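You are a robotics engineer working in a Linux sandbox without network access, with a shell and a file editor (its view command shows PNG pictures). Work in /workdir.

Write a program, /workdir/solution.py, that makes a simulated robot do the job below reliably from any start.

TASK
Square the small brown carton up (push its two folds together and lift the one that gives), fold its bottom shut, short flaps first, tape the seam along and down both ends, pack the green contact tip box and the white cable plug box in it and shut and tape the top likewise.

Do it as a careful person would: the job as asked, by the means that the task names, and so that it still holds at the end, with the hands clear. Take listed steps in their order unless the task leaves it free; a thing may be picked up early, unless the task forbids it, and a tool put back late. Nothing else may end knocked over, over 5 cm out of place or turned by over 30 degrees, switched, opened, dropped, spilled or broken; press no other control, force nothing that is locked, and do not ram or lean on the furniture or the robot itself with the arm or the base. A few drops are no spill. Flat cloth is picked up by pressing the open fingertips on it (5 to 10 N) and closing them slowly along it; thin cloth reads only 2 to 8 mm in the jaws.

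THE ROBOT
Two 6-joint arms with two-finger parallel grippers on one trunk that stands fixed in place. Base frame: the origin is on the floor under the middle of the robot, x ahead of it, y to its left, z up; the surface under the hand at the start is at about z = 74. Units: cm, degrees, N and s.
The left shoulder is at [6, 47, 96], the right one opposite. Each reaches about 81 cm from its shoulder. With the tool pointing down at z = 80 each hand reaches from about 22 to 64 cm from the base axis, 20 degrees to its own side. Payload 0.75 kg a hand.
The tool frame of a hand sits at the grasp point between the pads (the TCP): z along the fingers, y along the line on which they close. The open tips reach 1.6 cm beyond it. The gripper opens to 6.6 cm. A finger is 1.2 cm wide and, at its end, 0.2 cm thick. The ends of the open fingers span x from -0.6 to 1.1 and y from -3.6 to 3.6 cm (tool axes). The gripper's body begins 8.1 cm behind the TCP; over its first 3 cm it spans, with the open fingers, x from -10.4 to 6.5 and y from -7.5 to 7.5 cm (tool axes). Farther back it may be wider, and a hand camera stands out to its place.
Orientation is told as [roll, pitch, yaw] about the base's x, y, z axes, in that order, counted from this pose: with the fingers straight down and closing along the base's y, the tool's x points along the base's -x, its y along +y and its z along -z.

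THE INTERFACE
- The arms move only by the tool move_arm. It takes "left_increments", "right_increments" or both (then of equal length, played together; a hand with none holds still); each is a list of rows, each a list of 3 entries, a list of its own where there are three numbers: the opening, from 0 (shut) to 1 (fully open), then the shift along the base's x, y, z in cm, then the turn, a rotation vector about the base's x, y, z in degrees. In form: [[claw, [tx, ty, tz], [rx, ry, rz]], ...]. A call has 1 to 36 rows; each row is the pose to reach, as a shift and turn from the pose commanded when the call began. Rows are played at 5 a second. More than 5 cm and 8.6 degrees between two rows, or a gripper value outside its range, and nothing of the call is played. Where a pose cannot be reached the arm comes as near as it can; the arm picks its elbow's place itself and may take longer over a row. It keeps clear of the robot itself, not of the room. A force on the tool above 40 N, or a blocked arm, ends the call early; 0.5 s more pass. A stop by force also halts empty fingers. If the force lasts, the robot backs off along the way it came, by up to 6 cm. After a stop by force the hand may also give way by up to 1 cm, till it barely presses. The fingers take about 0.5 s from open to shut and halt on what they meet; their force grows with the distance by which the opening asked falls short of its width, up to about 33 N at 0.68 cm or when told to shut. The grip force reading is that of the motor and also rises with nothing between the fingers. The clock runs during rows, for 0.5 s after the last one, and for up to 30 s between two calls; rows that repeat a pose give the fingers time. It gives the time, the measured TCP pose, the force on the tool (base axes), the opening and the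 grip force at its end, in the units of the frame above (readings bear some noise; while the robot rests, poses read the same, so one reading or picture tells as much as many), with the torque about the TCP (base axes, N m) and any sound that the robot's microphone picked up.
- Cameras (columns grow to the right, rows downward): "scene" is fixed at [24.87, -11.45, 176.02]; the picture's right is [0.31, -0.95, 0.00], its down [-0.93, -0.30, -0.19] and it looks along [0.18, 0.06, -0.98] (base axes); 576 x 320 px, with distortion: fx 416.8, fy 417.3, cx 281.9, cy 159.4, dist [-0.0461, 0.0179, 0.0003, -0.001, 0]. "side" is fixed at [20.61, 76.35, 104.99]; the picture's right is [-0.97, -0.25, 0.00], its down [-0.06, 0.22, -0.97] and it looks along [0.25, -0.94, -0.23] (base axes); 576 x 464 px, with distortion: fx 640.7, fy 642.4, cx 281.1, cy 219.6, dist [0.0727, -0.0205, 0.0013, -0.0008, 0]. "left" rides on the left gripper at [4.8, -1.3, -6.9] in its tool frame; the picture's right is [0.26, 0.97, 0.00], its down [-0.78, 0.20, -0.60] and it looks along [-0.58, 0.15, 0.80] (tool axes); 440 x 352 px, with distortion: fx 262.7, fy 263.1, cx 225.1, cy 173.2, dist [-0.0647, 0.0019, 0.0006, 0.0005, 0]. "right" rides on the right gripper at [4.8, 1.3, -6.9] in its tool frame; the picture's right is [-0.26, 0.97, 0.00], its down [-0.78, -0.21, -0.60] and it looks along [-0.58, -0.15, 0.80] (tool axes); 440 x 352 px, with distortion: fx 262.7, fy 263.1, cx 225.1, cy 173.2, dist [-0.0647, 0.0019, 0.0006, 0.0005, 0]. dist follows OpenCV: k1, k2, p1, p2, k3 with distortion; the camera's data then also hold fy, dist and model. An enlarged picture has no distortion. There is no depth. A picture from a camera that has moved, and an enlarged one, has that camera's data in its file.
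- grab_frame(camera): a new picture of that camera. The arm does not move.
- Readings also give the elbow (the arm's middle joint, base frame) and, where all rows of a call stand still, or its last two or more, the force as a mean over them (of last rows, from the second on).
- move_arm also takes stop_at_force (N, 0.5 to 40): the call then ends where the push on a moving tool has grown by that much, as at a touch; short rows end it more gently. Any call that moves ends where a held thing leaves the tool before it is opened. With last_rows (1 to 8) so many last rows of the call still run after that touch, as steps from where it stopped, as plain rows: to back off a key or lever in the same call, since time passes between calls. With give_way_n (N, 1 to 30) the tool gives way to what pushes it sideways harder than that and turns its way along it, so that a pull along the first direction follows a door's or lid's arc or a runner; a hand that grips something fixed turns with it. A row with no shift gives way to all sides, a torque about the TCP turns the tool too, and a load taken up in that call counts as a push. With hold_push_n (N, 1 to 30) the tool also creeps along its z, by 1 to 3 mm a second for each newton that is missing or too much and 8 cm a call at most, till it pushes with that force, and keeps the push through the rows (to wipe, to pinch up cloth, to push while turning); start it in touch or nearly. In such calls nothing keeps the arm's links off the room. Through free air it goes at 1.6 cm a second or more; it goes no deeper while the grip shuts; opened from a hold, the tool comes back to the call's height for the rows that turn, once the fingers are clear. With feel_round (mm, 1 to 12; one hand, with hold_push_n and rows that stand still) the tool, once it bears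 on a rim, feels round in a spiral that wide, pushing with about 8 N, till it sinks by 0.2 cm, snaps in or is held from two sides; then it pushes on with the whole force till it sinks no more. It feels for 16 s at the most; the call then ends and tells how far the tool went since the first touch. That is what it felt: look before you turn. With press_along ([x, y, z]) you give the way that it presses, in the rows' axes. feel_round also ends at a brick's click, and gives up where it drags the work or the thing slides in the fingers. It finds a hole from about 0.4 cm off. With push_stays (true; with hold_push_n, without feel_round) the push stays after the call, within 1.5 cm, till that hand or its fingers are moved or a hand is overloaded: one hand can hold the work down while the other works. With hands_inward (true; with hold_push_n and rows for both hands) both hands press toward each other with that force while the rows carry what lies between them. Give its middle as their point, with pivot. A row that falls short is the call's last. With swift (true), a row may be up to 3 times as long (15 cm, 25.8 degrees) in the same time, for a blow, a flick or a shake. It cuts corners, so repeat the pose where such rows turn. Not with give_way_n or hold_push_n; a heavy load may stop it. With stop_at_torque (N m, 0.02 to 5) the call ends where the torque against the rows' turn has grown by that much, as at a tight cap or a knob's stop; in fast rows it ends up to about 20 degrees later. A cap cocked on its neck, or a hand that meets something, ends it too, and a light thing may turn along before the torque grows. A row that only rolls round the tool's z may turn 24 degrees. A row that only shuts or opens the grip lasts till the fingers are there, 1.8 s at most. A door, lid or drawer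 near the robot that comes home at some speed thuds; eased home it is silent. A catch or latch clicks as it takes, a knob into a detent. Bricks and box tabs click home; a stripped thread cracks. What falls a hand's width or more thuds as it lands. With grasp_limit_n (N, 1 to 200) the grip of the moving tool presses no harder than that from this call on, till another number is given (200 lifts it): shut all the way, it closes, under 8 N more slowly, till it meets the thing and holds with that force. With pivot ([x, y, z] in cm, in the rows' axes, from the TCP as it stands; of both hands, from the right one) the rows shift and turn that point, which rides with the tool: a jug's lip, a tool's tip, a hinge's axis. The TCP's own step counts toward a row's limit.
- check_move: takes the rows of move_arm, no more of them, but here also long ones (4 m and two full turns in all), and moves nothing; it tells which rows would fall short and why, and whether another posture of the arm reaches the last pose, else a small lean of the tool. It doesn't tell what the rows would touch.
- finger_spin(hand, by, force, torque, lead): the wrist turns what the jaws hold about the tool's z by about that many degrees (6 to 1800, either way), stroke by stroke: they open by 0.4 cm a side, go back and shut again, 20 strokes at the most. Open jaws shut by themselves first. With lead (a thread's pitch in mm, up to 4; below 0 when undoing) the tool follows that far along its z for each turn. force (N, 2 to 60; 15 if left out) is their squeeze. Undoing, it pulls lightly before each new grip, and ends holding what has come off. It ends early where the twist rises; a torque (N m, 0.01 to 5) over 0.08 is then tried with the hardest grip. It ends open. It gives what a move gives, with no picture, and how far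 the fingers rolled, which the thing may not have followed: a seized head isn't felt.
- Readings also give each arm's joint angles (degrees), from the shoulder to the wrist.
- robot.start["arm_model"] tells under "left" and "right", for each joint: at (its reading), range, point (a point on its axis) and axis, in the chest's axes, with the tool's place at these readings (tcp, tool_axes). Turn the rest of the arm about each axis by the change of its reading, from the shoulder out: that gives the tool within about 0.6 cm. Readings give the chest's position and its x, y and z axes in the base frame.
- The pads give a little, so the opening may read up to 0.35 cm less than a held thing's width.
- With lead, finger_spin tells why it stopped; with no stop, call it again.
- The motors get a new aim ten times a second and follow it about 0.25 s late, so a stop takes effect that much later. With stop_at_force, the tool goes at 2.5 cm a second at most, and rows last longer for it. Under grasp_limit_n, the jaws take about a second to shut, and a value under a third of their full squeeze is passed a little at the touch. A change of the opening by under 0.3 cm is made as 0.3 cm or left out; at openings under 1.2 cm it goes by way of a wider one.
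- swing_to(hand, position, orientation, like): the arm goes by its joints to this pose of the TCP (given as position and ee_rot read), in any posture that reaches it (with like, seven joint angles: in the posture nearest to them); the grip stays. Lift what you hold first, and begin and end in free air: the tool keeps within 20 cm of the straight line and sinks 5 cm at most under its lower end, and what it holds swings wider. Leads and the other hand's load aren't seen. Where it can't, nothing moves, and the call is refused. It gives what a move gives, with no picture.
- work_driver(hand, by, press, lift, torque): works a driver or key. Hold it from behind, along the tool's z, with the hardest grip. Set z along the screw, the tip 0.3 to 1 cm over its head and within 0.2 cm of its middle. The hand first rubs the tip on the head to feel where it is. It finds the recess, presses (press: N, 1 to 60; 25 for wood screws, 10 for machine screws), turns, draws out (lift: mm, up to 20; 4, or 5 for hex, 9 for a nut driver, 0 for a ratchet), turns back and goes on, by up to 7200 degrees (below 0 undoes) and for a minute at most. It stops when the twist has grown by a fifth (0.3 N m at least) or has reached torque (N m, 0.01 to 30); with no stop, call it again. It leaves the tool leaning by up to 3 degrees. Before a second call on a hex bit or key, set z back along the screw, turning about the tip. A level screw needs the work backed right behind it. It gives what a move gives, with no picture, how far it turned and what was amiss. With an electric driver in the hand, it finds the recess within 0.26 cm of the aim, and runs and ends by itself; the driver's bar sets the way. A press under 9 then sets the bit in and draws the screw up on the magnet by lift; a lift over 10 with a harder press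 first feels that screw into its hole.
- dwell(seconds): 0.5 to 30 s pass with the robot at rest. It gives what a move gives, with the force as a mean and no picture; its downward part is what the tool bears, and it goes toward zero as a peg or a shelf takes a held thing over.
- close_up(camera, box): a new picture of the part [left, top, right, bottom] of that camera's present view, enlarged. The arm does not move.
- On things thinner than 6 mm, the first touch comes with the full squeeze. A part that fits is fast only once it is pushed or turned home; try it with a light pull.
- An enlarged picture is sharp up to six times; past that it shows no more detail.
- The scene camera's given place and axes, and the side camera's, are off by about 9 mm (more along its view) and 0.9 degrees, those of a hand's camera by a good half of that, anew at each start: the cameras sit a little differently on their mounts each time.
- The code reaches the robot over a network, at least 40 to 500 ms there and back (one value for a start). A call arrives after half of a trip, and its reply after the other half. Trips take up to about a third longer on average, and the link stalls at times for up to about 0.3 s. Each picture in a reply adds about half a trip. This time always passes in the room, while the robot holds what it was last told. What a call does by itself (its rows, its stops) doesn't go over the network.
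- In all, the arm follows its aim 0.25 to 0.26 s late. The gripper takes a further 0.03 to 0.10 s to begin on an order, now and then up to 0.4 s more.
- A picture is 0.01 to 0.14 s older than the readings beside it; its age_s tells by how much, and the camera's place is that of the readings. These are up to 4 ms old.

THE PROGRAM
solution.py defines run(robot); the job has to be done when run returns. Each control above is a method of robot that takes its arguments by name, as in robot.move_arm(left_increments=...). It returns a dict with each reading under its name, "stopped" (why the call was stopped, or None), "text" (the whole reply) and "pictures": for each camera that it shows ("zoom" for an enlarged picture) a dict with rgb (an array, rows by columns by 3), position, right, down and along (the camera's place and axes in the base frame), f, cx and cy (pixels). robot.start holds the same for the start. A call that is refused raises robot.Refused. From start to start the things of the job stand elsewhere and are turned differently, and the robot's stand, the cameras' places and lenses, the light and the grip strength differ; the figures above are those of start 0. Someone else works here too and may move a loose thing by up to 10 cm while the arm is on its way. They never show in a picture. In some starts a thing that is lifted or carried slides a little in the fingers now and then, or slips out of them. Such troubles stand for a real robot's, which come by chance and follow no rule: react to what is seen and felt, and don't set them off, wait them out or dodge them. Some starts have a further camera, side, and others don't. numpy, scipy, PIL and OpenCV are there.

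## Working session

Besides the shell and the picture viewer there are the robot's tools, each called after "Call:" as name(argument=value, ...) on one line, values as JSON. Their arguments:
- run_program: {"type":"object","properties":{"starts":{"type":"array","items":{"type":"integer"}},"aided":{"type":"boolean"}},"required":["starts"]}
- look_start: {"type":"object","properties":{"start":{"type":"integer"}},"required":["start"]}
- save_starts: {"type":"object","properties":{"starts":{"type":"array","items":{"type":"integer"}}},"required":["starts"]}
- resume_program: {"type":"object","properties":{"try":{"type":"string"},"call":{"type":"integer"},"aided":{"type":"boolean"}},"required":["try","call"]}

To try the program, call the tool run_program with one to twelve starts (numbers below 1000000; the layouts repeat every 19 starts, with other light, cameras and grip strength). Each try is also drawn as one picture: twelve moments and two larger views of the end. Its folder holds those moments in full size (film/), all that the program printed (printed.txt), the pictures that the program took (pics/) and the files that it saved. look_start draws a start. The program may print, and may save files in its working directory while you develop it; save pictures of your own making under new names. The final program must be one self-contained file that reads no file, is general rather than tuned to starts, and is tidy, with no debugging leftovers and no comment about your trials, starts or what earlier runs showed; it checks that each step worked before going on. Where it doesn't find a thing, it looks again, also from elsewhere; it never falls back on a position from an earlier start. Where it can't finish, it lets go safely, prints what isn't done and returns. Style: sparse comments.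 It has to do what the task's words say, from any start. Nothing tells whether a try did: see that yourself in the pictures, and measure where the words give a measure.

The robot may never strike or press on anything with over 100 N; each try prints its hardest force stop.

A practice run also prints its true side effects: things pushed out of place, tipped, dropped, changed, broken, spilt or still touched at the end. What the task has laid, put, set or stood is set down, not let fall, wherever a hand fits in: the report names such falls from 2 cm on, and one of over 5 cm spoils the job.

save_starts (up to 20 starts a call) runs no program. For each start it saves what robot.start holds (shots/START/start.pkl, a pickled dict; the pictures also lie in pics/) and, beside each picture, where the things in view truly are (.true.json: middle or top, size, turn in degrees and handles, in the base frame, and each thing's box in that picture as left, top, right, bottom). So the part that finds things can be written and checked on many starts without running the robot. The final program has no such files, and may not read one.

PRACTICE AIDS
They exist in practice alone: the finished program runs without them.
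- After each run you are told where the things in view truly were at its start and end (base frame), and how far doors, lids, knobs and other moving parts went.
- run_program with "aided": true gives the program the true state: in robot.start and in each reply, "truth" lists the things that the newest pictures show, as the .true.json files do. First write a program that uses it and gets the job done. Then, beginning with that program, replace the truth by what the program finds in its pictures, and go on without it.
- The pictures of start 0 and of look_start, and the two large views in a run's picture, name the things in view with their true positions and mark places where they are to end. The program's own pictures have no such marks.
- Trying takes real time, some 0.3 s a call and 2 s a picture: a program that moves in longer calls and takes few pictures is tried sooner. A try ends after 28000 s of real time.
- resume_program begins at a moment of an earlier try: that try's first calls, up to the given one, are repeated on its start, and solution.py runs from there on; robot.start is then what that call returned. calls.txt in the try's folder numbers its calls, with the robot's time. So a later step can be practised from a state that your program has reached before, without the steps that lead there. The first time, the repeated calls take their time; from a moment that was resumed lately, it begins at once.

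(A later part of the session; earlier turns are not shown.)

```bash
cd /workdir; cat src/d_*.py
```

```text
# ---------------------------------------------------------------- the job

TRIES = 6
BOXES = (GREEN_BOX, WHITE_BOX)
YAWS = {FLAT: range(-130, -49, 4), GREEN_BOX: range(-90, 90, 9), WHITE_BOX: range(-90, 90, 9),
        UPTURNED: range(-40, 41, 5), UPRIGHT: range(-40, 41, 5)}
# Angle of a short flap, and how far from its crease it is pushed.
SHORT_STROKE = ((20, 5.5), (50, 5.3), (75, 4.6), (95, 4.2), (115, 4.7), (132, 5.8))
# The finger that folds the far flap: across the carton, and up from its rim.
LONG_STROKE = ((6.2, 11), (6.2, 5.5), (5.2, 3.5), (3.7, 1.3), (3.3, 0.3))
# The tool in the gun's own frame. Leaning so, the gripper's bracket soon stops the gun's droop.
GUN_HOLD = Pose(vec(-8, -2.8, 2.1), aim(0, 38, 180))
# The roller's way: along the carton, up from its rim, the gun's forward lean; then its push along and up, where it lays tape.
# The leans keep each push nearly in line with the handle, as the gun easily twists in the fingers.
TAPE_WAY = ((19, -3.5, -30, 0, 0), (15.5, -4.1, -30, 0, 0),
            *((13.5, up, -30, -6, 1) for up in (-4.1, -2.4, -0.7)),
            (14, 2.8, -20, 0, 0), (10.8, 3, 3, 0, 0),
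            *((along, 1.5, 3, -2, -7) for along in np.linspace(10.4, -10.8, 11)),
            (-12.7, 2.8, 28, 0, 0), (-14.4, 1.8, 65, 0, 0), (-14.3, -0.1, 65, 0, 0),
            *((-13.5, up, 65, 6, 1.5) for up in (-0.1, -1.9, -3.7)),
            (-18.5, -3, 50, 0, 0), (-19, 5, 15, 0, 0))
# The way of the handle's end when a hanging gun is laid down: ahead of and above its last place, and the fingers' lean.
HANDLE_WAY = ((22, 31, 55), (21, 28.5, 55), (16, 27.5, 50), (10, 26, 40), (4, 22, 30), (1, 15, 15), (0, 8, 5), (0, 0, 0))
# After x, y and yaw, a standing carton's place tells its skew and the angles of these flaps.
FAR, NEAR, LEFT, RIGHT = range(4, 8)
UNFOLDED = (0, 0, 0, 0, 0)
# How far the upper end of the carton has been shut.
SLACK, BRACED, LEFT_IN, FAR_IN, NEAR_IN, TAPED = range(6)
# Hand-camera views for calibration: azimuth from the arm's own, lean, roll, distance.
SURVEY = {"left": [(-60, 55, -120, 34), (-50, 45, 165, 34), (-20, 35, -75, 34), (0, 15, -60, 28), (50, 25, 0, 34), (20, 55, -135, 34)],
          "right": [(-90, 45, -135, 34), (-30, 50, -120, 34), (-60, 0, -150, 28), (90, 45, 120, 34), (30, 55, 165, 34), (10, 40, -150, 28)]}


def looking(point, R, distance):
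    """Pose from which the hand's camera sees the point between the open fingers."""
    return Pose(point - R @ (distance * vec(-0.42, 0, 0.9) + vec(4.8, 0, -6.9)), R, OPEN)


def held(droop, twist=0.0, slide=0.0, aside=0.0):
    """The tool in the frame of a gun that has moved in the fingers."""
    return Pose(GUN_HOLD.p + vec(slide, 0, aside), from_rotvec((0, droop, twist)).T @ GUN_HOLD.R)


class Job:
    def __init__(self, robot):
        self.arms = Arms(robot)
        self.eyes = Eyes(self.arms)
        self.left, self.right = self.arms.left, self.arms.right
        self.places = {}
        self.floor = 95
        self.carton, self.folded = FLAT, SLACK
        self.gun, self.gun_home = GUN, None

    def attempt(self, step):
        for _ in range(TRIES - 1):
            with carrying_on():
                return step()
            self.let_go()
        step()

    def withdraw(self, hand):
        hand.free()
        hand.interrupted = None
        with suppress(Trouble):
            opened = hand.at._replace(opening=max(hand.width, 3))
            self.arms.move({hand: [opened] * 3 + [backed(opened, 7)]}, 1.5)

    def let_go(self):
        """Put down what the hands carry, and take them off the work."""
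        with suppress(Trouble):
            if self.left.holds in BOXES:
                self.set_box_down()
            if self.right.holds is GUN:
                self.put_gun_back()
        self.withdraw(self.right)
        self.withdraw(self.left)
        for hand in (self.right, self.left):
            with suppress(Trouble):
                self.rest(hand)

    # ------------------------------------------------------------ looking about

    def rest(self, *hands):
        self.arms.travel({hand: Pose(vec(24, -55 * hand.side, 110), aim(0, 10), OPEN) for hand in hands}, self.floor)

    def lookouts(self, hand):
        """Views of the table: from overhead, then with the hand's camera."""
        yield self.eyes.view("scene")
        for ahead, aside in ((42, 0), (45, 20), (42, -15), (45, 40)):
            yield self.view_of(hand, vec(ahead, hand.shoulder[1] + aside * hand.side, TABLE), [10])

    def search(self, thing):
        hand = self.left if thing in BOXES else self.right
        for view in self.lookouts(hand):
            for within in (16, np.inf):
                guess = spot(view, thing, YAWS[thing], hand.shoulder, self.places.get(thing), within)
                if guess is not None:
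                    place = self.eyes.locate(thing, guess, [view, self.eyes.place(self.eyes.shoot_round(thing.at(guess)))])
                    if place is not None:
                        return place
        raise Trouble(f"cannot find the {thing.name}")

    def make_out_gun(self, view):
        """The likeliest way that the gun lies, its place, and whether that place is exact."""
        guesses = {gun: guess for gun in GUNS if (guess := spot_gun(view, gun)) is not None}
        if not guesses:
            return None, None, False
        gun = max(guesses, key=lambda gun: gun_likeness([view], gun, guesses[gun]))
        views = [view, self.eyes.place(self.eyes.shoot_round(gun.at(guesses[gun])))]
        places = {gun: place for gun in guesses if (place := self.eyes.locate(gun, guesses[gun], views)) is not None}
        guesses.update(places)
        gun = max(guesses, key=lambda gun: gun_likeness(views, gun, guesses[gun]))
        log("  gun lies", GUNS.index(gun), places.get(gun), things(self.arms.robot.truth).get("red tape gun"))
        return gun, guesses[gun], gun in places

    def find_gun(self):
        """After a fall the gun may lie any way; that takes a closer look."""
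        self.rest(self.right)
        for view in self.lookouts(self.right):
            gun, place, exact = self.make_out_gun(view)
            if gun and not (exact and gun is GUN):
                middle = on_table(place, 5) - 4 * heading(place[2])
                gun, place, exact = self.make_out_gun(self.view_of(self.right, middle, (10, 25, -10, 40), 42))
            if exact:
                self.gun, self.places[gun] = gun, place
                return
        raise Trouble("cannot find the tape gun")

    def view_of(self, hand, point, leans, distance=46, azimuths=None):
        path = hand.choose([looking(point, aim(azimuth, lean), distance)]
                           for lean in leans for azimuth in azimuths or [bearing(point - hand.shoulder)])
        self.arms.travel({hand: path}, self.floor)
        return self.eyes.view(hand.name)

    def search_sleeve(self):
        """From overhead alone a lean of its walls looks like a shift, so also look at it from the side."""
        overhead = self.eyes.view("scene")
        guesses = [spot(overhead, FLAT, YAWS[FLAT], self.right.shoulder, vec(0, 0, 0, angle), np.inf) for angle in (88, 65, 40, 8)]
        guesses = [guess for guess in guesses if guess is not None]
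        for lean in (20, 5) if guesses else ():
            view = self.view_of(self.right, np.vstack(FLAT.at(guesses[0])).mean(axis=0), [lean, lean + 12])
            places = [place for guess in guesses if (place := self.eyes.locate(FLAT, guess, [overhead, view])) is not None]
            if places:
                return max(places, key=lambda place: view.agreement(FLAT, place))
        raise Trouble("cannot find the carton")

    def glance(self, thing, *hands):
        """Bring a thing's place up to date without moving. False if it is not seen near its last place."""
        views = [self.eyes.view(hand.name) for hand in hands]
        place = self.eyes.locate(thing, self.places[thing], views) if views and thing in (GUN, *BOXES) else None
        if place is None:
            views.append(self.eyes.place(self.eyes.shoot_round(thing.at(self.places[thing]))))
            place = self.eyes.locate(thing, self.places[thing], views)
        if place is not None:
            self.places[thing] = place
        return place is not None

    def find(self, thing):
        self.rest(*(hand for hand in (self.left, self.right) if not hand.busy))
        if thing in GUNS:
            self.find_gun()
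            if self.gun is not thing:
                raise Trouble("the tape gun has turned over")
            return
        if thing in BOXES:
            with suppress(Trouble):
                self.places[thing] = self.search(thing)
                return
            thing.roll_over()
        self.places[thing] = self.search_sleeve() if thing is FLAT else self.search(thing)

    def is_held(self, thing):
        return thing is self.carton and any(hand.busy and not hand.holds for hand in (self.left, self.right))

    def look(self, thing, *hands):
        if not self.glance(thing, *hands) and not self.is_held(thing):
            self.find(thing)

    def approach(self, thing, plan):
        """Bring hands to the start of the paths that plan() gives, with the thing still where they expect it."""
        trusted, paths = False, plan()
        for _ in range(5):
            self.arms.travel(paths, self.floor)
            expected = self.places[thing]
            seen = self.glance(thing, *paths) or self.is_held(thing)
            if not seen and not trusted:
                self.find(thing)
            last, paths = paths, plan()
            stayed = all(steps_between(last[hand][0], paths[hand][0], 1.8, 6) == 1 for hand in paths)
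            if stayed and (seen or trusted):
                return paths
            if seen and (np.abs(self.places[thing] - expected)[:3] < (0.4, 0.4, 1.5)).all():
                return last
            trusted = stayed
        raise Trouble(f"the {thing.name} does not stay in place")

    def survey(self):
        self.rest(self.left, self.right)
        self.places = {}
        self.places = {thing: self.search(thing) for thing in (FLAT, *BOXES)}
        if not self.calibrate():
            raise Trouble("the hands' cameras do not agree with the overhead one")
        self.places[FLAT] = vec(*self.places[FLAT], 2)
        self.find(GUN)
        self.rest(self.left, self.right)
        self.lay_out()

    def calibrate(self):
        shots = [self.eyes.shoot_round(thing.at(place)) for thing, place in self.places.items()]
        flat, along = on_table(self.places[FLAT]), heading(self.places[FLAT][2])
        middles = {self.left: (flat - 12 * along + sum(on_table(self.places[box]) for box in BOXES)) / 3,
                   self.right: flat + 8.5 * along}
        for hand, middle in middles.items():
            for azimuth, lean, roll, distance in SURVEY[hand.name]:
                R = aim(bearing(middle - hand.shoulder) + hand.side * azimuth, lean, hand.side * roll)
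                pose = looking(middle, R, distance)
                pose = shifted(pose, max(88 - hand.lowest(pose), 0) * Z)
                for _ in range(8):
                    excess = hand.stretch(pose) - np.clip(hand.stretch(pose), 22, 59.5)
                    pose = shifted(pose, 2 * np.sign(excess) * heading(bearing(hand.shoulder - middle)))
                if hand.plan([pose])[0] > 3:
                    self.arms.travel({hand: pose}, 88)
                    shots.append(self.eyes.shoot(hand.name))
            self.rest(hand)
        agreed = self.eyes.calibrate(shots, self.places)
        self.left.restart()
        self.right.restart()
        return agreed

    def lay_out(self):
        """Choose where on the table each stage of the work is done."""
        view = self.eyes.view("scene")
        colours = view.from_above(TABLE)
        taken = view.fill([solid for thing in (FLAT, *BOXES) for solid in thing.at(self.places[thing])])
        covered = cv2.dilate(sample(taken.astype(np.uint8), view.project(MAP + TABLE * Z)), np.ones((7, 7), np.uint8)) > 0
        top = blobs(closed(colours.blue | covered, 7), 7)[0]
        middle = top[:, (MAP[0, :, 1] > -45) & (MAP[0, :, 1] < 25)]
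        self.edge = np.percentile(MAP[middle.argmax(axis=0), 0, 0][middle.any(axis=0)], 30)
        self.free = (top | colours.white) & (MAP[..., 0] > self.edge + 1) & (MAP[..., 0] < max(self.edge + 37, 59))

        x = max(44, self.edge + 12)
        gun_side = np.vstack(GUN.at(self.places[GUN]))[:, 1].max()
        in_reach = self.left.shoulder[1] - 5.6 - np.sqrt(57 ** 2 - (x - self.left.shoulder[0]) ** 2)
        self.flat_place = vec(x, max(gun_side + 48, in_reach) - 12, -90)
        x = max(39, self.edge + 11)
        self.work_place = vec(x, -15, -68)
        self.tape_place = vec(x, 0.35 * (x - 39) - 16, -48)
        self.pack_place = vec(x, self.left.shoulder[1] - np.sqrt(60 ** 2 - (x - self.left.shoulder[0]) ** 2), -80)

    # ------------------------------------------------------------ moving things about

    def carried(self, thing, pose, target):
        """Where a pose on a thing gets to when the thing goes to the target place."""
        place = self.places[thing]
        turn = rot(Z, target[2] - place[2])
        return Pose(on_table(target) + turn @ (pose.p - on_table(place)), turn @ pose.R)

    def drag(self, hand, thing, plan, opening, above=5):
        """Press the fingertips on a thing and slide it; plan() gives the point to press and the places to pass."""
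        def paths():
            point, places = plan()
            touches = (by_tip(point, aim(bearing(point - hand.shoulder), *slant))
                       for slant in ((0, 0), (10, 0), (20, 90), (27, 90))[:2 if opening else 4])
            return {hand: hand.choose([shifted(touch, above * Z, opening), touch, *(self.carried(thing, touch, place) for place in places)]
                                      for touch in touches)}

        def weight(pose):
            """The arm is much stiffer close to its shoulder, so there it gets less to press with."""
            return -np.interp(np.linalg.norm((pose.p - hand.shoulder)[:2]), (32, 52), (2.5, 7)) * Z

        _, touch, *way = self.approach(thing, paths)[hand]
        end = plan()[1][-1]
        self.arms.move({hand: shifted(touch, Z)}, 1.5)
        self.arms.move({hand: touch}, 0.5, push={hand: (weight(touch), TIP * Z)})
        probe("touch" + F())
        for pose in way:
            self.arms.move({hand: pose}, 1.5, push={hand: (3 * unit(pose.p - hand.goal.p) + weight(pose), TIP * Z)})
        probe("drag" + F())
        self.arms.move({hand: [shifted(way[-1], up * Z) for up in (0, above + 1)]})
        self.places[thing][:3] = end
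        self.look(thing)

    def box_grips(self, box, place, leans):
        return [Pose(on_table(place, box.size[2] - 0.9), aim(yaw, lean), OPEN) for lean in leans
                for yaw in sorted((place[2], place[2] + 180), key=lambda yaw: abs(wrap(yaw + 35)))]

    def off_carton(self, points):
        """How far points keep from the standing carton."""
        if self.carton is FLAT:
            return np.inf
        place = self.places[self.carton]
        return (np.abs((points - on_table(place)) @ rot(Z, place[2])) - UPTURNED.size / vec(2, 2, 0.9)).max(axis=-1).min()

    def pick_box(self, box, leans):
        """Take a box by its long sides and lift it."""
        hand = self.left

        def paths():
            grips = sorted(self.box_grips(box, self.places[box], leans), key=lambda grip: -min(self.off_carton(grip.p + OUTLINE @ grip.R.T), 2.5))
            return [[shifted(grip, 8 * Z), grip] for grip in grips]

        def nearer():
            top, axis = on_table(self.places[box], box.size[2]), heading(self.places[box][2])
            shift = 6 * heading(bearing(hand.shoulder - top))
            return top + np.sign(axis @ shift) * (box.size[0] / 2 - 2) * axis, [self.places[box] + shift]

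        for _ in range(6):
            if max(hand.plan(path)[0] for path in paths()) < 4:
                self.drag(hand, box, nearer, 0)
                continue
            grip = self.approach(box, lambda: {hand: hand.choose(paths(), 6)})[hand][1]
            self.arms.move({hand: shifted(grip, 3 * Z)})
            self.arms.settle(hand)
            self.arms.move({hand: grip}, 1.0)
            width = self.arms.grip(hand, 0) if hand.at.p[2] - grip.p[2] < 1.3 else 0
            probe(f"gripped {width}")
            if abs(width - box.size[1]) < 0.5:
                hand.take(box, 2, np.zeros(3), (box.at(self.places[box])[0] - hand.at.p) @ grip.R)
                self.box_lean = np.degrees(np.arccos(min(-grip.R[2, 2], 1)))
                self.arms.move({hand: shifted(grip, 8 * Z)})
                return
            if abs(width - box.size[2]) < 0.4:
                box.roll_over()
            self.arms.grip(hand, OPEN)
            self.arms.move({hand: shifted(grip, 8 * Z)})
        raise Trouble(f"cannot take hold of the {box.name}")

    def rooms_for(self, box, others, lean=20):
        """Places where a box is out of the way and easy to pack from, the nearest first."""
        flat = FLAT.at(self.places[FLAT]) if self.carton is FLAT else []
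        swept = np.vstack(flat + FLAT.at(self.flat_place))
        squaring = Thing("", "", block((-18, 30), (-14, 14), (0,)), block((-29, 0), (-4.5, 4.5), (0,)),
                         block((-24, -16), (-8, 8), (0,))).at(self.flat_place)
        carton = UPRIGHT.at((*self.pack_place, *UNFOLDED))
        taken = ~self.free | footprint([*flat, *others], 1.0)
        needed = footprint([swept, *squaring, drum(17, (0,)) + on_table(self.work_place), *carton], 1.0)
        tall = footprint(carton, 2.0) | (MAP[..., 0] < PLATFORM[0] + 3)
        x, y, yaw = self.places[box]
        moves = np.hypot(MAP[..., 0] - x, MAP[..., 1] - y)
        width = box.size[1] / 2
        options = []
        for turned in (yaw, *range(-90, 90, 15)):
            grip = self.box_grips(box, (0, 0, turned), [lean])[0]
            reach = np.linalg.norm(MAP + grip.p - WRIST * grip.R[:, 2] - self.left.shoulder, axis=2)
            needs = Thing("", "", box.solids[0], block((-2, 2), (-width - 1.7, width + 1.7), (0,))).at((0, 0, turned))
            cost = moves + abs(wrap(turned - yaw, 180)) / 20 + 1000 * (reach > 58) + 400 * (MAP[..., 1] > 42)
            cost += 400 * share(3 * taken + needed, stencil(needs, 0.4)) + 200 * share(tall, stencil([grip.p + OUTLINE[:8] @ grip.R.T]))
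            options.append((cost.min(), vec(*MAP.reshape(-1, 3)[cost.argmin()][:2], turned)))
        options.sort(key=lambda option: option[0])
        return [room for cost, room in options if cost < options[0][0] + 20]

    def parking(self, box, lean=20):
        """The long white box has the first choice of room."""
        if box is WHITE_BOX:
            return self.rooms_for(box, GREEN_BOX.at(self.places[GREEN_BOX]), lean)
        return self.rooms_for(box, WHITE_BOX.at(self.places[WHITE_BOX]) + WHITE_BOX.at(self.rooms_for(WHITE_BOX, [])[0]), lean)

    def set_box_down(self):
        """Park the box in hand, or else put it back where it was."""
        hand, box = self.left, self.left.holds
        above, down = hand.choose([shifted(grip, (TABLE + up - hand.lowest(grip)) * Z) for up in (6, -0.2)]
                                  for room in (*self.parking(box, self.box_lean), self.places[box])
                                  for grip in self.box_grips(box, room, [self.box_lean]))
        self.arms.travel({hand: [above, down]}, 82 if self.carton is FLAT else self.floor)
        self.arms.press({hand: down._replace(opening=0)}, speed=1.0)
        hand.free()
        self.arms.grip(hand, OPEN)
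        self.arms.move({hand: above})
        self.places[box] = vec(*down.p[:2], bearing(down.R[:, 1]) - 90)
        self.look(box, hand)

    def clear_boxes(self):
        for box in BOXES * 3:
            miss = self.parking(box)[0] - self.places[box]
            if np.linalg.norm(miss[:2]) > 1.5 or abs(wrap(miss[2], 180)) > 20:
                self.pick_box(box, (20, 28, 12, 35, 42, 0))
                self.set_box_down()
        self.rest(self.left)

    # ------------------------------------------------------------ squaring up

    def slide_flat(self):
        def plan():
            """A flat only turns under the fingertips while it slides, so a short way is made longer."""
            start, end = self.places[FLAT][:3], self.flat_place
            first, last = (on_table(place, 1.1) + 9.5 * heading(place[2]) for place in (start, end))
            lacking = np.clip(abs(end[2] - start[2]) - np.linalg.norm(last - first), 0, 10)
            return first, [(start + end) / 2 - lacking / 2 * X, end]

        for ease in (1, 1, 1, 1.5, 2, 2.5):
            if (np.abs(self.places[FLAT][:3] - self.flat_place) < ease * vec(1.8, 1.5, 5)).all():
                return
            self.drag(self.right, FLAT, plan, OPEN, 4 + 17 * sin(self.places[FLAT][3]))
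        raise Trouble("cannot slide the flat carton into place")

    def at_near_fold(self, angle, back=0.0, up=0.0):
        """The left fingertips stand on the table against the lower layer, and lean away as the wall rises."""
        x, y, yaw = self.places[FLAT][:3]
        lean = np.interp(angle, (35, 80), (13, 50))
        corner = on_table((x, y), up + 1.2 * sin(lean)) - (12.07 + back) * heading(yaw)
        return Pose(corner - aim(yaw, lean) @ vec(-0.6, 0, TIP), aim(yaw, lean), 4.0)

    def far_fold(self, angle):
        x, y, yaw = self.places[FLAT][:3]
        return on_table((x, y), 0.7 + 17 * sin(angle)) + (12.4 + 17 * cos(angle)) * heading(yaw)

    def over_far_fold(self, angle, back=0.0, up=0.0):
        """The right fingers overhang the fold, so that they push its upper layer."""
        yaw = self.places[FLAT][2]
        R = aim(yaw + 180, np.interp(angle, (10, 60), (-14, -22)))
        return Pose(self.far_fold(angle) + back * heading(yaw) + (up + 0.3 - angle / 150) * Z - R @ vec(-0.6, 0, 0.8), R, 5.0)

    def round_far_fold(self, angle, back=0.0, up=0.0, gap=0.0):
        """One right finger lies behind the fold, or a gap away from it; the other comes to bear on the top wall."""
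        yaw = self.places[FLAT][2]
        R = aim(yaw + 180, 38, 90)
        depth, opening = (np.interp(angle, (35, 80), ends) for ends in ((1.3, 2.2), (6, 3.6)))
        tip = self.far_fold(angle) - depth * (Z + heading(yaw) / np.tan(np.radians(max(angle, 52))))
        return Pose(tip + back * heading(yaw) + up * Z + R @ vec(0, (opening - gap) / 2 * np.sign(R[2, 1]), -TIP), R, opening + gap)

    def squeeze(self, angle, far_pose):
        """Push the two folds together. Returns how far the right hand got beyond its goal."""
        along = heading(self.places[FLAT][2])
        force = np.interp(angle, (30, 50, 90), (12, 9, 5))
        down = np.interp(angle, (0, 90), (0, 5))
        push = {self.left: (0.7 * force * along - 4 * Z, TIP * Z), self.right: (-force * along - down * Z, TIP * Z)}
        self.arms.press({self.left: self.at_near_fold(angle), self.right: far_pose}, push)
        probe(f"{angle:.0f} {F()}", True)
        return (far_pose.p - self.right.at.p) @ along

    def raise_walls(self, far_hand, angles):
        """Lift the far fold while squeezing. Returns the angle reached."""
        reached = self.places[FLAT][3]
        for angle in angles:
            if self.squeeze(angle, far_hand(angle)) < -1.7:
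                break
            reached = angle
        return reached

    def set_stop(self, angle):
        """Stand the left fingertips just short of the near fold; the carton will slide up to them."""
        self.arms.move({self.left: self.at_near_fold(angle, 0.8, 1)})
        self.arms.settle(self.left)
        self.places[FLAT][:2] -= 0.8 * heading(self.places[FLAT][2])[:2]
        self.arms.move({self.left: [self.at_near_fold(angle)] * 2}, 0.5, push={self.left: (-4 * Z, TIP * Z)})

    def break_open(self):
        left, right, near, far = self.left, self.right, self.at_near_fold, self.over_far_fold
        self.slide_flat()
        self.approach(FLAT, lambda: {left: [near(0, 2, 5), near(0), near(80)], right: [far(0, 3, 5), far(0), far(80)]})
        self.arms.move({right: far(0, 1.2, 1)})
        self.arms.settle(right)
        self.arms.move({right: far(0, 1.2)}, 0.6)
        self.set_stop(0)
        slack = 0
        for _ in range(3):
            beyond = self.squeeze(2, far(2, -slack))
            if beyond < 0.3:
                break
            slack += beyond
        reached = self.raise_walls(lambda angle: far(angle, -slack), (8, 18, 32, 55, 74))
        rest = max(2, reached - 55)
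        self.arms.move({right: [far(angle, 0.3 - slack) for angle in np.linspace(reached, rest, 4)] + [far(rest, 4, 1), far(rest, 6, 6)]}, 1.2)
        self.arms.move({left: [near(reached, 1, 0.5), near(reached, 4, 6)]})
        self.places[FLAT] = vec(*self.places[FLAT][:3], rest)

    def bend_over(self):
        """Take the walls well past square, as far as they go; the creases spring back to square."""
        left, right, near, far = self.left, self.right, self.at_near_fold, self.round_far_fold

        def paths():
            angle = self.places[FLAT][3]
            return {left: [near(angle, 4, 5), near(angle), near(90)], right: [far(angle, 4, 5), far(angle), far(90), far(138)]}

        if self.places[FLAT][3] < 45 and abs(self.places[FLAT][1] - self.flat_place[1]) > 6:
            self.slide_flat()
        self.approach(FLAT, paths)
        angle = self.places[FLAT][3]
        self.set_stop(angle)
        self.arms.move({right: [far(angle, 3), far(angle)]}, 1.2)
        if self.raise_walls(far, [step for step in (22, 40, 57, 70, 80, 89) if step > angle + 2] + [97]) > 90 and right.at.p[2] > right.goal.p[2] - 1.6:
            right.busy = True
            self.arms.press({right: far(98, gap=0.8)}, {right: (-2 * heading(self.places[FLAT][2]) - 11 * Z, TIP * Z)})
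            probe("gap" + F(), True)
            self.arms.move({left: [near(90, 4, 2), near(90, 17, 5)]})
            for angle, force in ((107, 10), (120, 7), (130, 6), (138, 8)):
                self.arms.press({right: far(angle, gap=0.8)}, {right: (-force * Z, TIP * Z)})
                probe("over" + F(), True)
                if angle < 110 and right.at.p[2] < right.goal.p[2] - 1.4:
                    break
            self.arms.call("dwell", seconds=8)
            self.arms.move({right: [far(back, 0.5, 0.6, 0.8) for back in (120, 100, 90, 90) if back < angle]}, 1.0)
            right.free()
            self.places[FLAT][3] = 88
        self.arms.press({left: backed(left.goal, 3), right: backed(right.goal, 8, OPEN)})

    def square_up(self):
        for _ in range(TRIES):
            self.look(FLAT, self.right)
            if self.places[FLAT][3] > 84:
                return
            if self.places[FLAT][3] < 10:
                self.break_open()
            else:
                self.bend_over()
            probe("free", True)
        raise Trouble("cannot square the carton up")
```

```bash
cd /workdir; cat src/e_*.py src/g_*.py src/h_*.py
```

```text
    def tip_over(self):
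        """Pinch the upper bottom flap and with it turn the carton bottom up, onto the work place."""
        hand = self.right

        def path(turn, slant):
            yaw, poses = self.places[FLAT][2], []
            start, end = on_table(self.places[FLAT], 8.85), on_table(self.work_place, 18)
            for done in np.linspace(0, 1, 13):
                tilt, over = min(135 * done, 90), max(done - 0.25, 0) / 0.75
                M = rot(Z, yaw + 90 + (self.work_place[2] - yaw + turn) * over) @ rot(Y, tilt)
                middle = start + (end - start) * vec(over, over, min(tilt / 30, 1))
                poses.append(Pose(middle + M @ vec(-12.2, 0, 8.7), M @ aim(slant, 90, -90)))
            before = Pose(backed(poses[0], 5.4 / cos(slant)).p + 1.5 * Z, aim(yaw + 90 + slant, 72, -90), OPEN)
            return [before, *poses, shifted(poses[-1], -4.6 * Z)]

        self.rest(self.left)
        *carry, down = self.pinch(hand, lambda: (path(turn, slant) for turn in (-180, 0) for slant in (25, 15, 35, 45)))
        hand.take(FLAT, 1.1, 10 * Z)
        self.places[UPTURNED], self.floor = vec(*self.work_place, *UNFOLDED), 104
        self.arms.move({hand: carry})
        probe(f"carried {hand.width}", True)
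        self.arms.move({hand: [down] * 2}, 0.8)
        hand.free()
        self.unpinch(hand, 4)

    def into_opening(self, carton):
        """Colours seen from overhead between the upright flaps, and the area of a pixel on the carton's floor."""
        place = self.places[carton]
        view = self.eyes.place(self.eyes.shoot_round(carton.at(place)))
        opening = block((-11, 11), (-7.5, 7.5), (UPTURNED.size[2] + 8.5 * (carton is UPTURNED),)) @ rot(Z, place[2]).T
        return view.colours, view.fill([opening + on_table(place)]), view.scale(on_table(place, 4)) ** -2

    def stands_open(self, carton):
        """Whether the carton is found standing so, with the shade of its inside to be seen from overhead."""
        if carton in self.places and self.carton is not carton:
            with suppress(Trouble):
                self.rest(self.left, self.right)
                self.look(carton)
                colours, opening, _ = self.into_opening(carton)
                log("  open", np.median(colours.light[opening]))
                if np.median(colours.light[opening]) < 170:
                    self.carton = carton
        return self.carton is carton

    def stand_up(self):
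        if not self.stands_open(UPTURNED):
            self.square_up()
            self.tip_over()
        if not self.stands_open(UPTURNED):
            raise Trouble("the carton does not stand bottom up")

    # ------------------------------------------------------------ folding the flaps

    def on_rim(self, along, across, up):
        """A point told from the middle of the carton's opening: to the right, away and up."""
        place = self.places[self.carton]
        return on_table(place, self.carton.size[2] + up) + rot(Z, place[2]) @ vec(along + across * sin(place[3]), across, 0)

    def toward(self, azimuth, lean, roll=0):
        return aim(self.places[self.carton][2] + azimuth, lean, roll)

    def pinch(self, hand, plan):
        """Take a flap between the fingers; plan() gives paths from before it. Returns the rest of the one chosen."""
        before, grip, *rest = self.approach(self.carton, lambda: {hand: hand.choose(plan())})[hand]
        self.arms.move({hand: [before, grip]}, 1.5)
        self.arms.settle(hand)
        if np.linalg.norm(hand.at.p - grip.p) > 1.5 or not 0.1 < self.arms.grip(hand, 0) < 0.6:
            raise Trouble("the fingers missed the flap")
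        probe(f"pinched {hand.width}", True)
        hand.busy = True
        return rest

    def unpinch(self, hand, opening):
        self.arms.grip(hand, opening)
        self.arms.move({hand: backed(hand.goal, 6.5)})
        hand.free()

    def is_at(self, target, ease=1):
        return (np.abs(self.places[self.carton][:3] - target) < ease * vec(1.2, 1.5, 3)).all()

    def bring(self, hand, target):
        """Slide the carton to a place by the flap that the hand holds."""
        for _ in range(3):
            self.look(self.carton)
            if self.is_at(target):
                return
            self.arms.move({hand: [self.carried(self.carton, hand.goal, target)] * 2}, 1.2, 3)
            self.places[self.carton][:3] = target

    def twist_short_flap(self):
        """Paths that grip the left short flap from above and twist it inward."""
        yaw, skew = self.places[self.carton][2:4]
        for lean in (25, 35, 15):
            turns = [rot(Z, yaw - skew * (1 - angle / 60)) @ rot(Y, angle) for angle in (0, 25, 40, 55)]
            poses = [Pose(self.on_rim(-12.15, 0, 0) + turn @ vec(0, 1.5, 6.8), turn @ aim(90, lean)) for turn in turns]
            yield [backed(poses[0], 6.5, OPEN)] + poses

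    def brace(self):
        """An open sleeve shears at any push, unless a short flap leans in between the long ones."""
        twists = self.pinch(self.right, self.twist_short_flap)
        self.arms.move({self.right: twists + twists[-1:]}, turn=4)
        probe("twisted", True)
        self.folded, self.places[self.carton][LEFT] = BRACED, 24
        self.arms.move({self.right: twists[::-1]}, turn=4)
        self.unpinch(self.right, 3)
        probe("braced", True)

    def at_short_flap(self, hand, angle, radius, across, swing, off=0.0):
        """Shut fingertips on the short flap at the hand's own end; leaning so, the gripper passes the long flaps' ends."""
        R = self.toward(90 + 90 * hand.side - swing, 48)
        along, up = 12.15 - radius * sin(angle) + (0.2 + off) * cos(angle), radius * cos(angle) + (0.2 + off) * sin(angle)
        corner = vec(np.interp(angle, (30, 50), (-0.6, 1.1)), 0, TIP)
        return Pose(self.on_rim(hand.side * along, across, up) - R @ corner, R, 0)

    def short_stroke(self, hand, first, last):
        def path(swing):
            stroke = [self.at_short_flap(hand, angle, radius, np.interp(angle, (40, 90), (first, last)), swing)
                      for angle, radius in SHORT_STROKE]
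            before = self.at_short_flap(hand, 0, 5.5, first, swing, 2.5)
            return [shifted(before, 6 * Z), before, *stroke, stroke[-1], backed(stroke[-1], 9), shifted(before, 6 * Z)]

        return hand.choose(map(path, (12, 20, 5)))

    def crease_short_flap(self, hand, path):
        """Bend it as far in as it goes; it springs back to a little above level."""
        self.arms.move({hand: path[1]})
        self.arms.settle(hand, within=0.4)
        self.arms.move({hand: path[2:-2]}, 1.2)
        probe(F(), True)
        reached = hand.at.p[2] < hand.goal.p[2] + 2.5
        self.arms.move({hand: path[-2:]})
        probe(F(), True)
        if not reached:
            raise Trouble("a short flap does not fold")
        self.places[self.carton][LEFT if hand is self.left else RIGHT] = 62

    def crease_left_flap(self):
        left, right = self.left, self.right
        paths = self.approach(self.carton, lambda: {
            left: self.short_stroke(left, -2.5, -2.5),
            right: right.choose([self.at_short_flap(right, 0, up, -2.5, swing, off) for up, off in ((11, 4), (1, 2.5), (1, 0))]
                                for swing in (12, 20, 30))})
        self.arms.move({right: paths[right][1:]}, 1.5)
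        self.crease_short_flap(left, paths[left])
        self.folded = LEFT_IN
        self.arms.move({right: paths[right][1::-1]})
        self.find(self.carton)

    def about_crease(self, side, pose, angle):
        """A pose turned inward about the crease of the far (1) or near (-1) long flap."""
        crease, turn = self.on_rim(0, 8.65 * side, 0), rot(heading(self.places[self.carton][2]), side * angle)
        return Pose(crease + turn @ (pose.p - crease), turn @ pose.R)

    def pinch_long_flap(self, side, angle, target):
        """The left hand takes a long flap at about this angle, in a way that lets it twist it and slide the carton."""
        def paths():
            for lean in (75, 85):
                grip = Pose(self.on_rim(-9.5, 8.65 * side, 6), self.toward(0, lean))
                twists = [self.about_crease(side, grip, bent) for bent in (angle, 40, 80, 40)]
                moved = [self.carried(self.carton, pose, target) for pose in twists]
                yield [backed(twists[0], 6.5, OPEN), *([twists[0], *moved] if side > 0 else [*twists, *moved[:1:-1]])]

        self.pinch(self.left, paths)

    def twist(self, side, grip, *angles):
        self.arms.move({self.left: [shifted(self.about_crease(side, grip, angle), -Z) for angle in angles]}, turn=4)
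        probe("twisted", True)

    def over_short_flaps(self, along, up):
        """Tilted so, the open right hand has a fingertip on the left short flap and a finger's back on the right one."""
        R = rot(heading(self.places[self.carton][2] + 90), 31) @ self.toward(90, 20)
        return Pose(self.on_rim(along, 1.2, up) - R @ vec(0.25, 3.5 * np.sign(R[2, 1]), TIP), R, OPEN)

    def onto_long_flap(self, side):
        """The right fingertips come down on a long flap so squarely that they also hold the carton in place."""
        across = heading(self.places[self.carton][2] + 90)
        return self.right.choose([by_tip(self.on_rim(6, 3.5 * side, up), rot(across, tilt) @ self.toward(90, lean), 0)
                                  for up in (11, 5, 0.3)] for tilt, lean in ((15, 0), (15, 8), (25, 8), (35, 8)))

    def check_level(self, hand):
        if abs(hand.at.p[2] - hand.goal.p[2]) > 1.5:
            raise Trouble("a long flap does not lie level under the fingers")

    def take_over(self, side, grip, path):
        """The right hand takes a long flap from the left one, so flat that pressing it does not shove the carton."""
        right = self.right
        self.twist(side, grip, 55, 72, 72)
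        self.folded = max(self.folded, FAR_IN)
        self.places[self.carton][[FAR if side > 0 else NEAR, LEFT, RIGHT]] = 90
        self.arms.move({right: path[:2]})
        for up in (3, 2.2, 1.6):
            self.arms.press({right: shifted(path[2], up * Z)}, {right: (-3 * Z, TIP * Z)}, 1.0)
            probe("taken" + F(), True)
            if right.at.p[2] > right.goal.p[2] + 0.1:
                break
        right.busy = True
        self.unpinch(self.left, 1.8)
        self.arms.bear_down(right, path[2], 19)
        probe("pressed" + F(), True)
        self.check_level(right)

    def trap_short_flaps(self, grip, onward):
        """The far flap only passes over the short ones while both are held level."""
        right = self.right
        path = self.short_stroke(right, 6, 3.5)
        self.arms.travel({right: path}, self.floor)
        self.crease_short_flap(right, path)
        clear, *down = (self.over_short_flaps(*step) for step in ((-6.2, 13), (-6.2, 5), (-5.8, 2), (-5.5, -1.2)))
        self.arms.travel({right: [clear, *down, clear, *onward]}, self.floor)
        self.arms.move({right: down[0]})
        self.arms.move({right: down[1:]}, 1.2)
        probe("both" + F(), True)
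        self.twist(1, grip, 25, 45, 45)
        self.arms.move({right: [down[1], clear, onward[0]]}, 1.8)

    def crease_long_flaps(self):
        """Bend the far flap in, then the near one while the right hand holds the carton down by the far one."""
        left, right = self.left, self.right
        bent = 40 * (self.folded == FAR_IN)
        self.pinch_long_flap(1, bent, self.work_place)
        self.bring(left, self.work_place)
        grip, onto = self.about_crease(1, left.goal, -bent), self.onto_long_flap(1)
        if self.folded == FAR_IN:
            self.arms.travel({right: onto}, self.floor)
        else:
            self.trap_short_flaps(grip, onto)
        self.take_over(1, grip, onto)

        self.pinch_long_flap(-1, 0, self.tape_place)
        grip = left.goal
        self.twist(-1, grip, 25, 40, 60, 80, 80, 60)
        self.folded, self.places[self.carton][[FAR, NEAR]] = NEAR_IN, 40
        self.arms.move({right: [shifted(onto[2], 1.6 * Z), *onto[1::-1]], left: self.about_crease(-1, grip, 40)}, 1.5)
        right.free()
        self.rest(right)

    def fold_long_flaps(self):
        """The right hand takes the near flap over; the left folds the far one and ends up holding both."""
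        left, right = self.left, self.right
        onto = self.onto_long_flap(-1)
        self.arms.travel({right: onto}, self.floor)
        self.take_over(-1, self.about_crease(-1, left.goal, -40), onto)
        path = self.approach(self.carton, lambda: {left: left.choose(
            [by_corner(self.on_rim(-3, across - OPEN / 2, up), self.toward(0, lean), OPEN) for across, up in LONG_STROKE]
            for lean in (45, 35, 52))})[left]
        self.arms.move({left: path[1:]}, 1.0, push={left: (-2 * Z, TIP * Z)})
        self.arms.bear_down(left, path[-1], 16)
        probe("down" + F(), True)
        left.busy = True
        self.arms.move({right: onto[1::-1]})
        right.free()
        probe("shut" + F(), True)
        self.places[self.carton][FAR] = 90
        self.check_level(left)

    def shut_flaps(self):
        """Fold all four flaps, going on from where they have been got to. The left hand stays on them."""
        self.places[self.carton][[FAR, NEAR]] = 40 * (self.folded >= vec(FAR_IN, NEAR_IN))
        self.look(self.carton)
        if self.folded == SLACK:
            self.brace()
        if self.folded == BRACED:
            self.crease_left_flap()
        if self.folded < NEAR_IN:
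            self.crease_long_flaps()
        else:
            self.pinch_long_flap(-1, 40, self.tape_place)
        self.bring(self.left, self.tape_place)
        self.fold_long_flaps()

    # ------------------------------------------------------------ packing

    def at_end_wall(self, hand, place, height, roll=None, back=0.0):
        """Fingertips on the hand's own end wall: spread and square to it they hold, shut and aslant they are a pivot."""
        inward = -hand.side * heading(place[2])
        if roll is None:
            R = rot(inward, -45 * (hand is self.right)) @ aim(bearing(inward), 55)
        else:
            R = rot(inward, roll) @ aim(bearing(inward), 90 - 8 * cos(roll))
        contact = on_table(place, height) - (12.35 + back + 0.6 * abs(R[:, 0] @ inward)) * inward
        return Pose(contact - TIP * R[:, 2], R, 0 if roll is None else 6)

    def clamp(self, driver, way):
        """Take the carton between the hands along way(), a list of places, heights and rolls of the driving hand."""
        hands = (self.left, self.right)

        def poses(step, back=0.0, up=0.0):
            place, height, roll = step
            return {hand: self.at_end_wall(hand, place, height + up, roll if hand is driver else None, back) for hand in hands}

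        def paths():
            steps = [poses(way()[0], 4, 3), *map(poses, way()), poses(way()[-1], 3, 3)]
            return {hand: [step[hand] for step in steps] for hand in hands}

        self.approach(self.carton, paths)
        self.arms.move(poses(way()[0], 1.8))
        self.arms.settle(*hands)
        self.places[self.carton][:2] -= 0.7 * driver.side * heading(self.places[self.carton][2])[:2]
        steps = way()
        self.arms.move({driver: poses(steps[0])[driver]}, 0.8)
        for part in [steps[:1] * 2] + [steps[i:i + 4] for i in range(1, len(steps), 4)]:
            push = {hand: (-13 * hand.side * heading(part[-1][0][2]), TIP * Z) for hand in hands}
            self.arms.move({hand: [poses(step)[hand] for step in part] for hand in hands}, 1.2, 5, push)
            cshow(f"clamp {part[-1][2]:.0f}")
        self.arms.move({hand: [poses(steps[-1], *away)[hand] for away in ((0.5, 0), (3, 0), (3, 3))] for hand in hands}, 1.0)
        self.places[self.carton][:3] = steps[-1][0]

    def slide_carton(self, target):
        def way():
            start = self.places[self.carton][:3]
            return [(start + (target - start) * done, 13.5 if self.carton is UPTURNED else 7.3, 0) for done in np.linspace(0, 1, 9)]

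        self.clamp(self.left, way)

    def turn_upright(self):
        def roll():
            start = self.places[UPTURNED][:3]
            return [(start + (self.pack_place - start) * done,
                     np.interp(done, (0, 0.1, 0.2, 0.7, 0.95, 1), (11.15, 14, 16, 16, 10, 7.3)), 180 - sense * 180 * done)
                    for done in np.linspace(0, 1, 21)]

        if not self.stands_open(UPRIGHT):
            self.look(UPTURNED)
            if not self.is_at(self.pack_place):
                self.slide_carton(self.pack_place)
            sense = np.sign(self.right.q[4])
            self.places[UPRIGHT] = vec(*self.pack_place, *UNFOLDED)
            self.clamp(self.right, roll)
        if not self.stands_open(UPRIGHT):
            raise Trouble("the carton does not stand open side up")
        self.floor, self.folded = 96, BRACED

    def pack_box(self, box, tilt):
        """The gripper only just fits the opening, so it is tilted to set a box down at one side."""
        hand = self.left

        def path():
            lean = np.clip(self.box_lean, 18, 27)
            R = rot(heading(self.places[UPRIGHT][2]), tilt) @ self.toward(0, lean)
            down = Pose(self.on_rim(0.5, 9.2 * sin(tilt), 0), R)
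            down = shifted(down, (TABLE + 2 * BOARD - hand.lowest(down)) * Z)
            aside = np.sign(tilt) * heading(self.places[UPRIGHT][2] + 90)
            return {hand: [Pose(self.on_rim(-2.5, 0, 10.5 + box.size[2]), self.toward(0, lean + 5))] + [
                shifted(down, up * Z + off * aside) for up, off in ((11, 0.5), (6, 0.5), (4, -0.3), (1.5, -0.3), (0, 0))]}

        self.pick_box(box, (20, 26, 12, 33))
        *entry, down = self.approach(UPRIGHT, path)[hand]
        try:
            self.arms.move({hand: entry[1]})
            self.arms.settle(hand)
            probe("entry" + F(), True)
            self.arms.move({hand: entry[2:4]}, 1.2)
            probe("entry" + F(), True)
            self.arms.press({hand: down}, {hand: (-3 * Z, TIP * Z)}, 0.8)
            probe("down" + F(), True, 'left')
            if hand.at.p[2] > down.p[2] + 1.5:
                raise Trouble(f"the {box.name} does not go down into the carton")
            hand.free()
            self.arms.grip(hand, OPEN)
        finally:
            self.arms.move({hand: [pose for pose in entry[:0:-1] if pose.p[2] > hand.at.p[2]] + entry[:1]}, 1.5)
        probe("out" + F(), True, 'left')
        log(things(self.arms.robot.truth).get(box.name))
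        self.rest(hand)

    def is_packed(self, box):
        self.look(UPRIGHT)
        colours, opening, pixel = self.into_opening(UPRIGHT)
        pale = colours.warmth < 0.55 * np.median(colours.warmth[opening])
        shows = colours.green if box is GREEN_BOX else pale & (colours.light > 50) & ~closed(colours.green, 25)
        log("  inside", box.name, blobs(shows & opening, 5)[0].sum() * pixel if blobs(shows & opening, 5) else 0)
        return any(part.sum() * pixel > 12 for part in blobs(shows & opening, 5))

    def pack(self):
        for box, tilt in ((GREEN_BOX, 22), (WHITE_BOX, -18)):
            if not self.is_packed(box):
                self.pack_box(box, tilt)
        if not all(map(self.is_packed, BOXES)):
            raise Trouble("a box is not to be seen in the carton")


def run(robot):
    job = Job(robot)
    stages = [("finding the things", job.survey), ("making room", job.clear_boxes),
              ("squaring the carton up", job.square_up), ("standing it bottom up", job.stand_up),
              ("folding the bottom shut", job.shut_flaps), ("taping the bottom", job.tape),
              ("turning the carton upright", job.turn_upright), ("packing the two boxes", job.pack),
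              ("folding the top shut", job.shut_flaps), ("taping the top", job.tape),
              ("putting the tape gun back", job.return_gun)]
    for number, (_, step) in enumerate(stages):
        try:
            job.attempt(step)
        except Exception as trouble:
            job.let_go()
            print(f"Stopped: {trouble}. Not done: {', '.join(words for words, _ in stages[number:])}.")
            return
    print("The carton is packed, shut and taped.")
```

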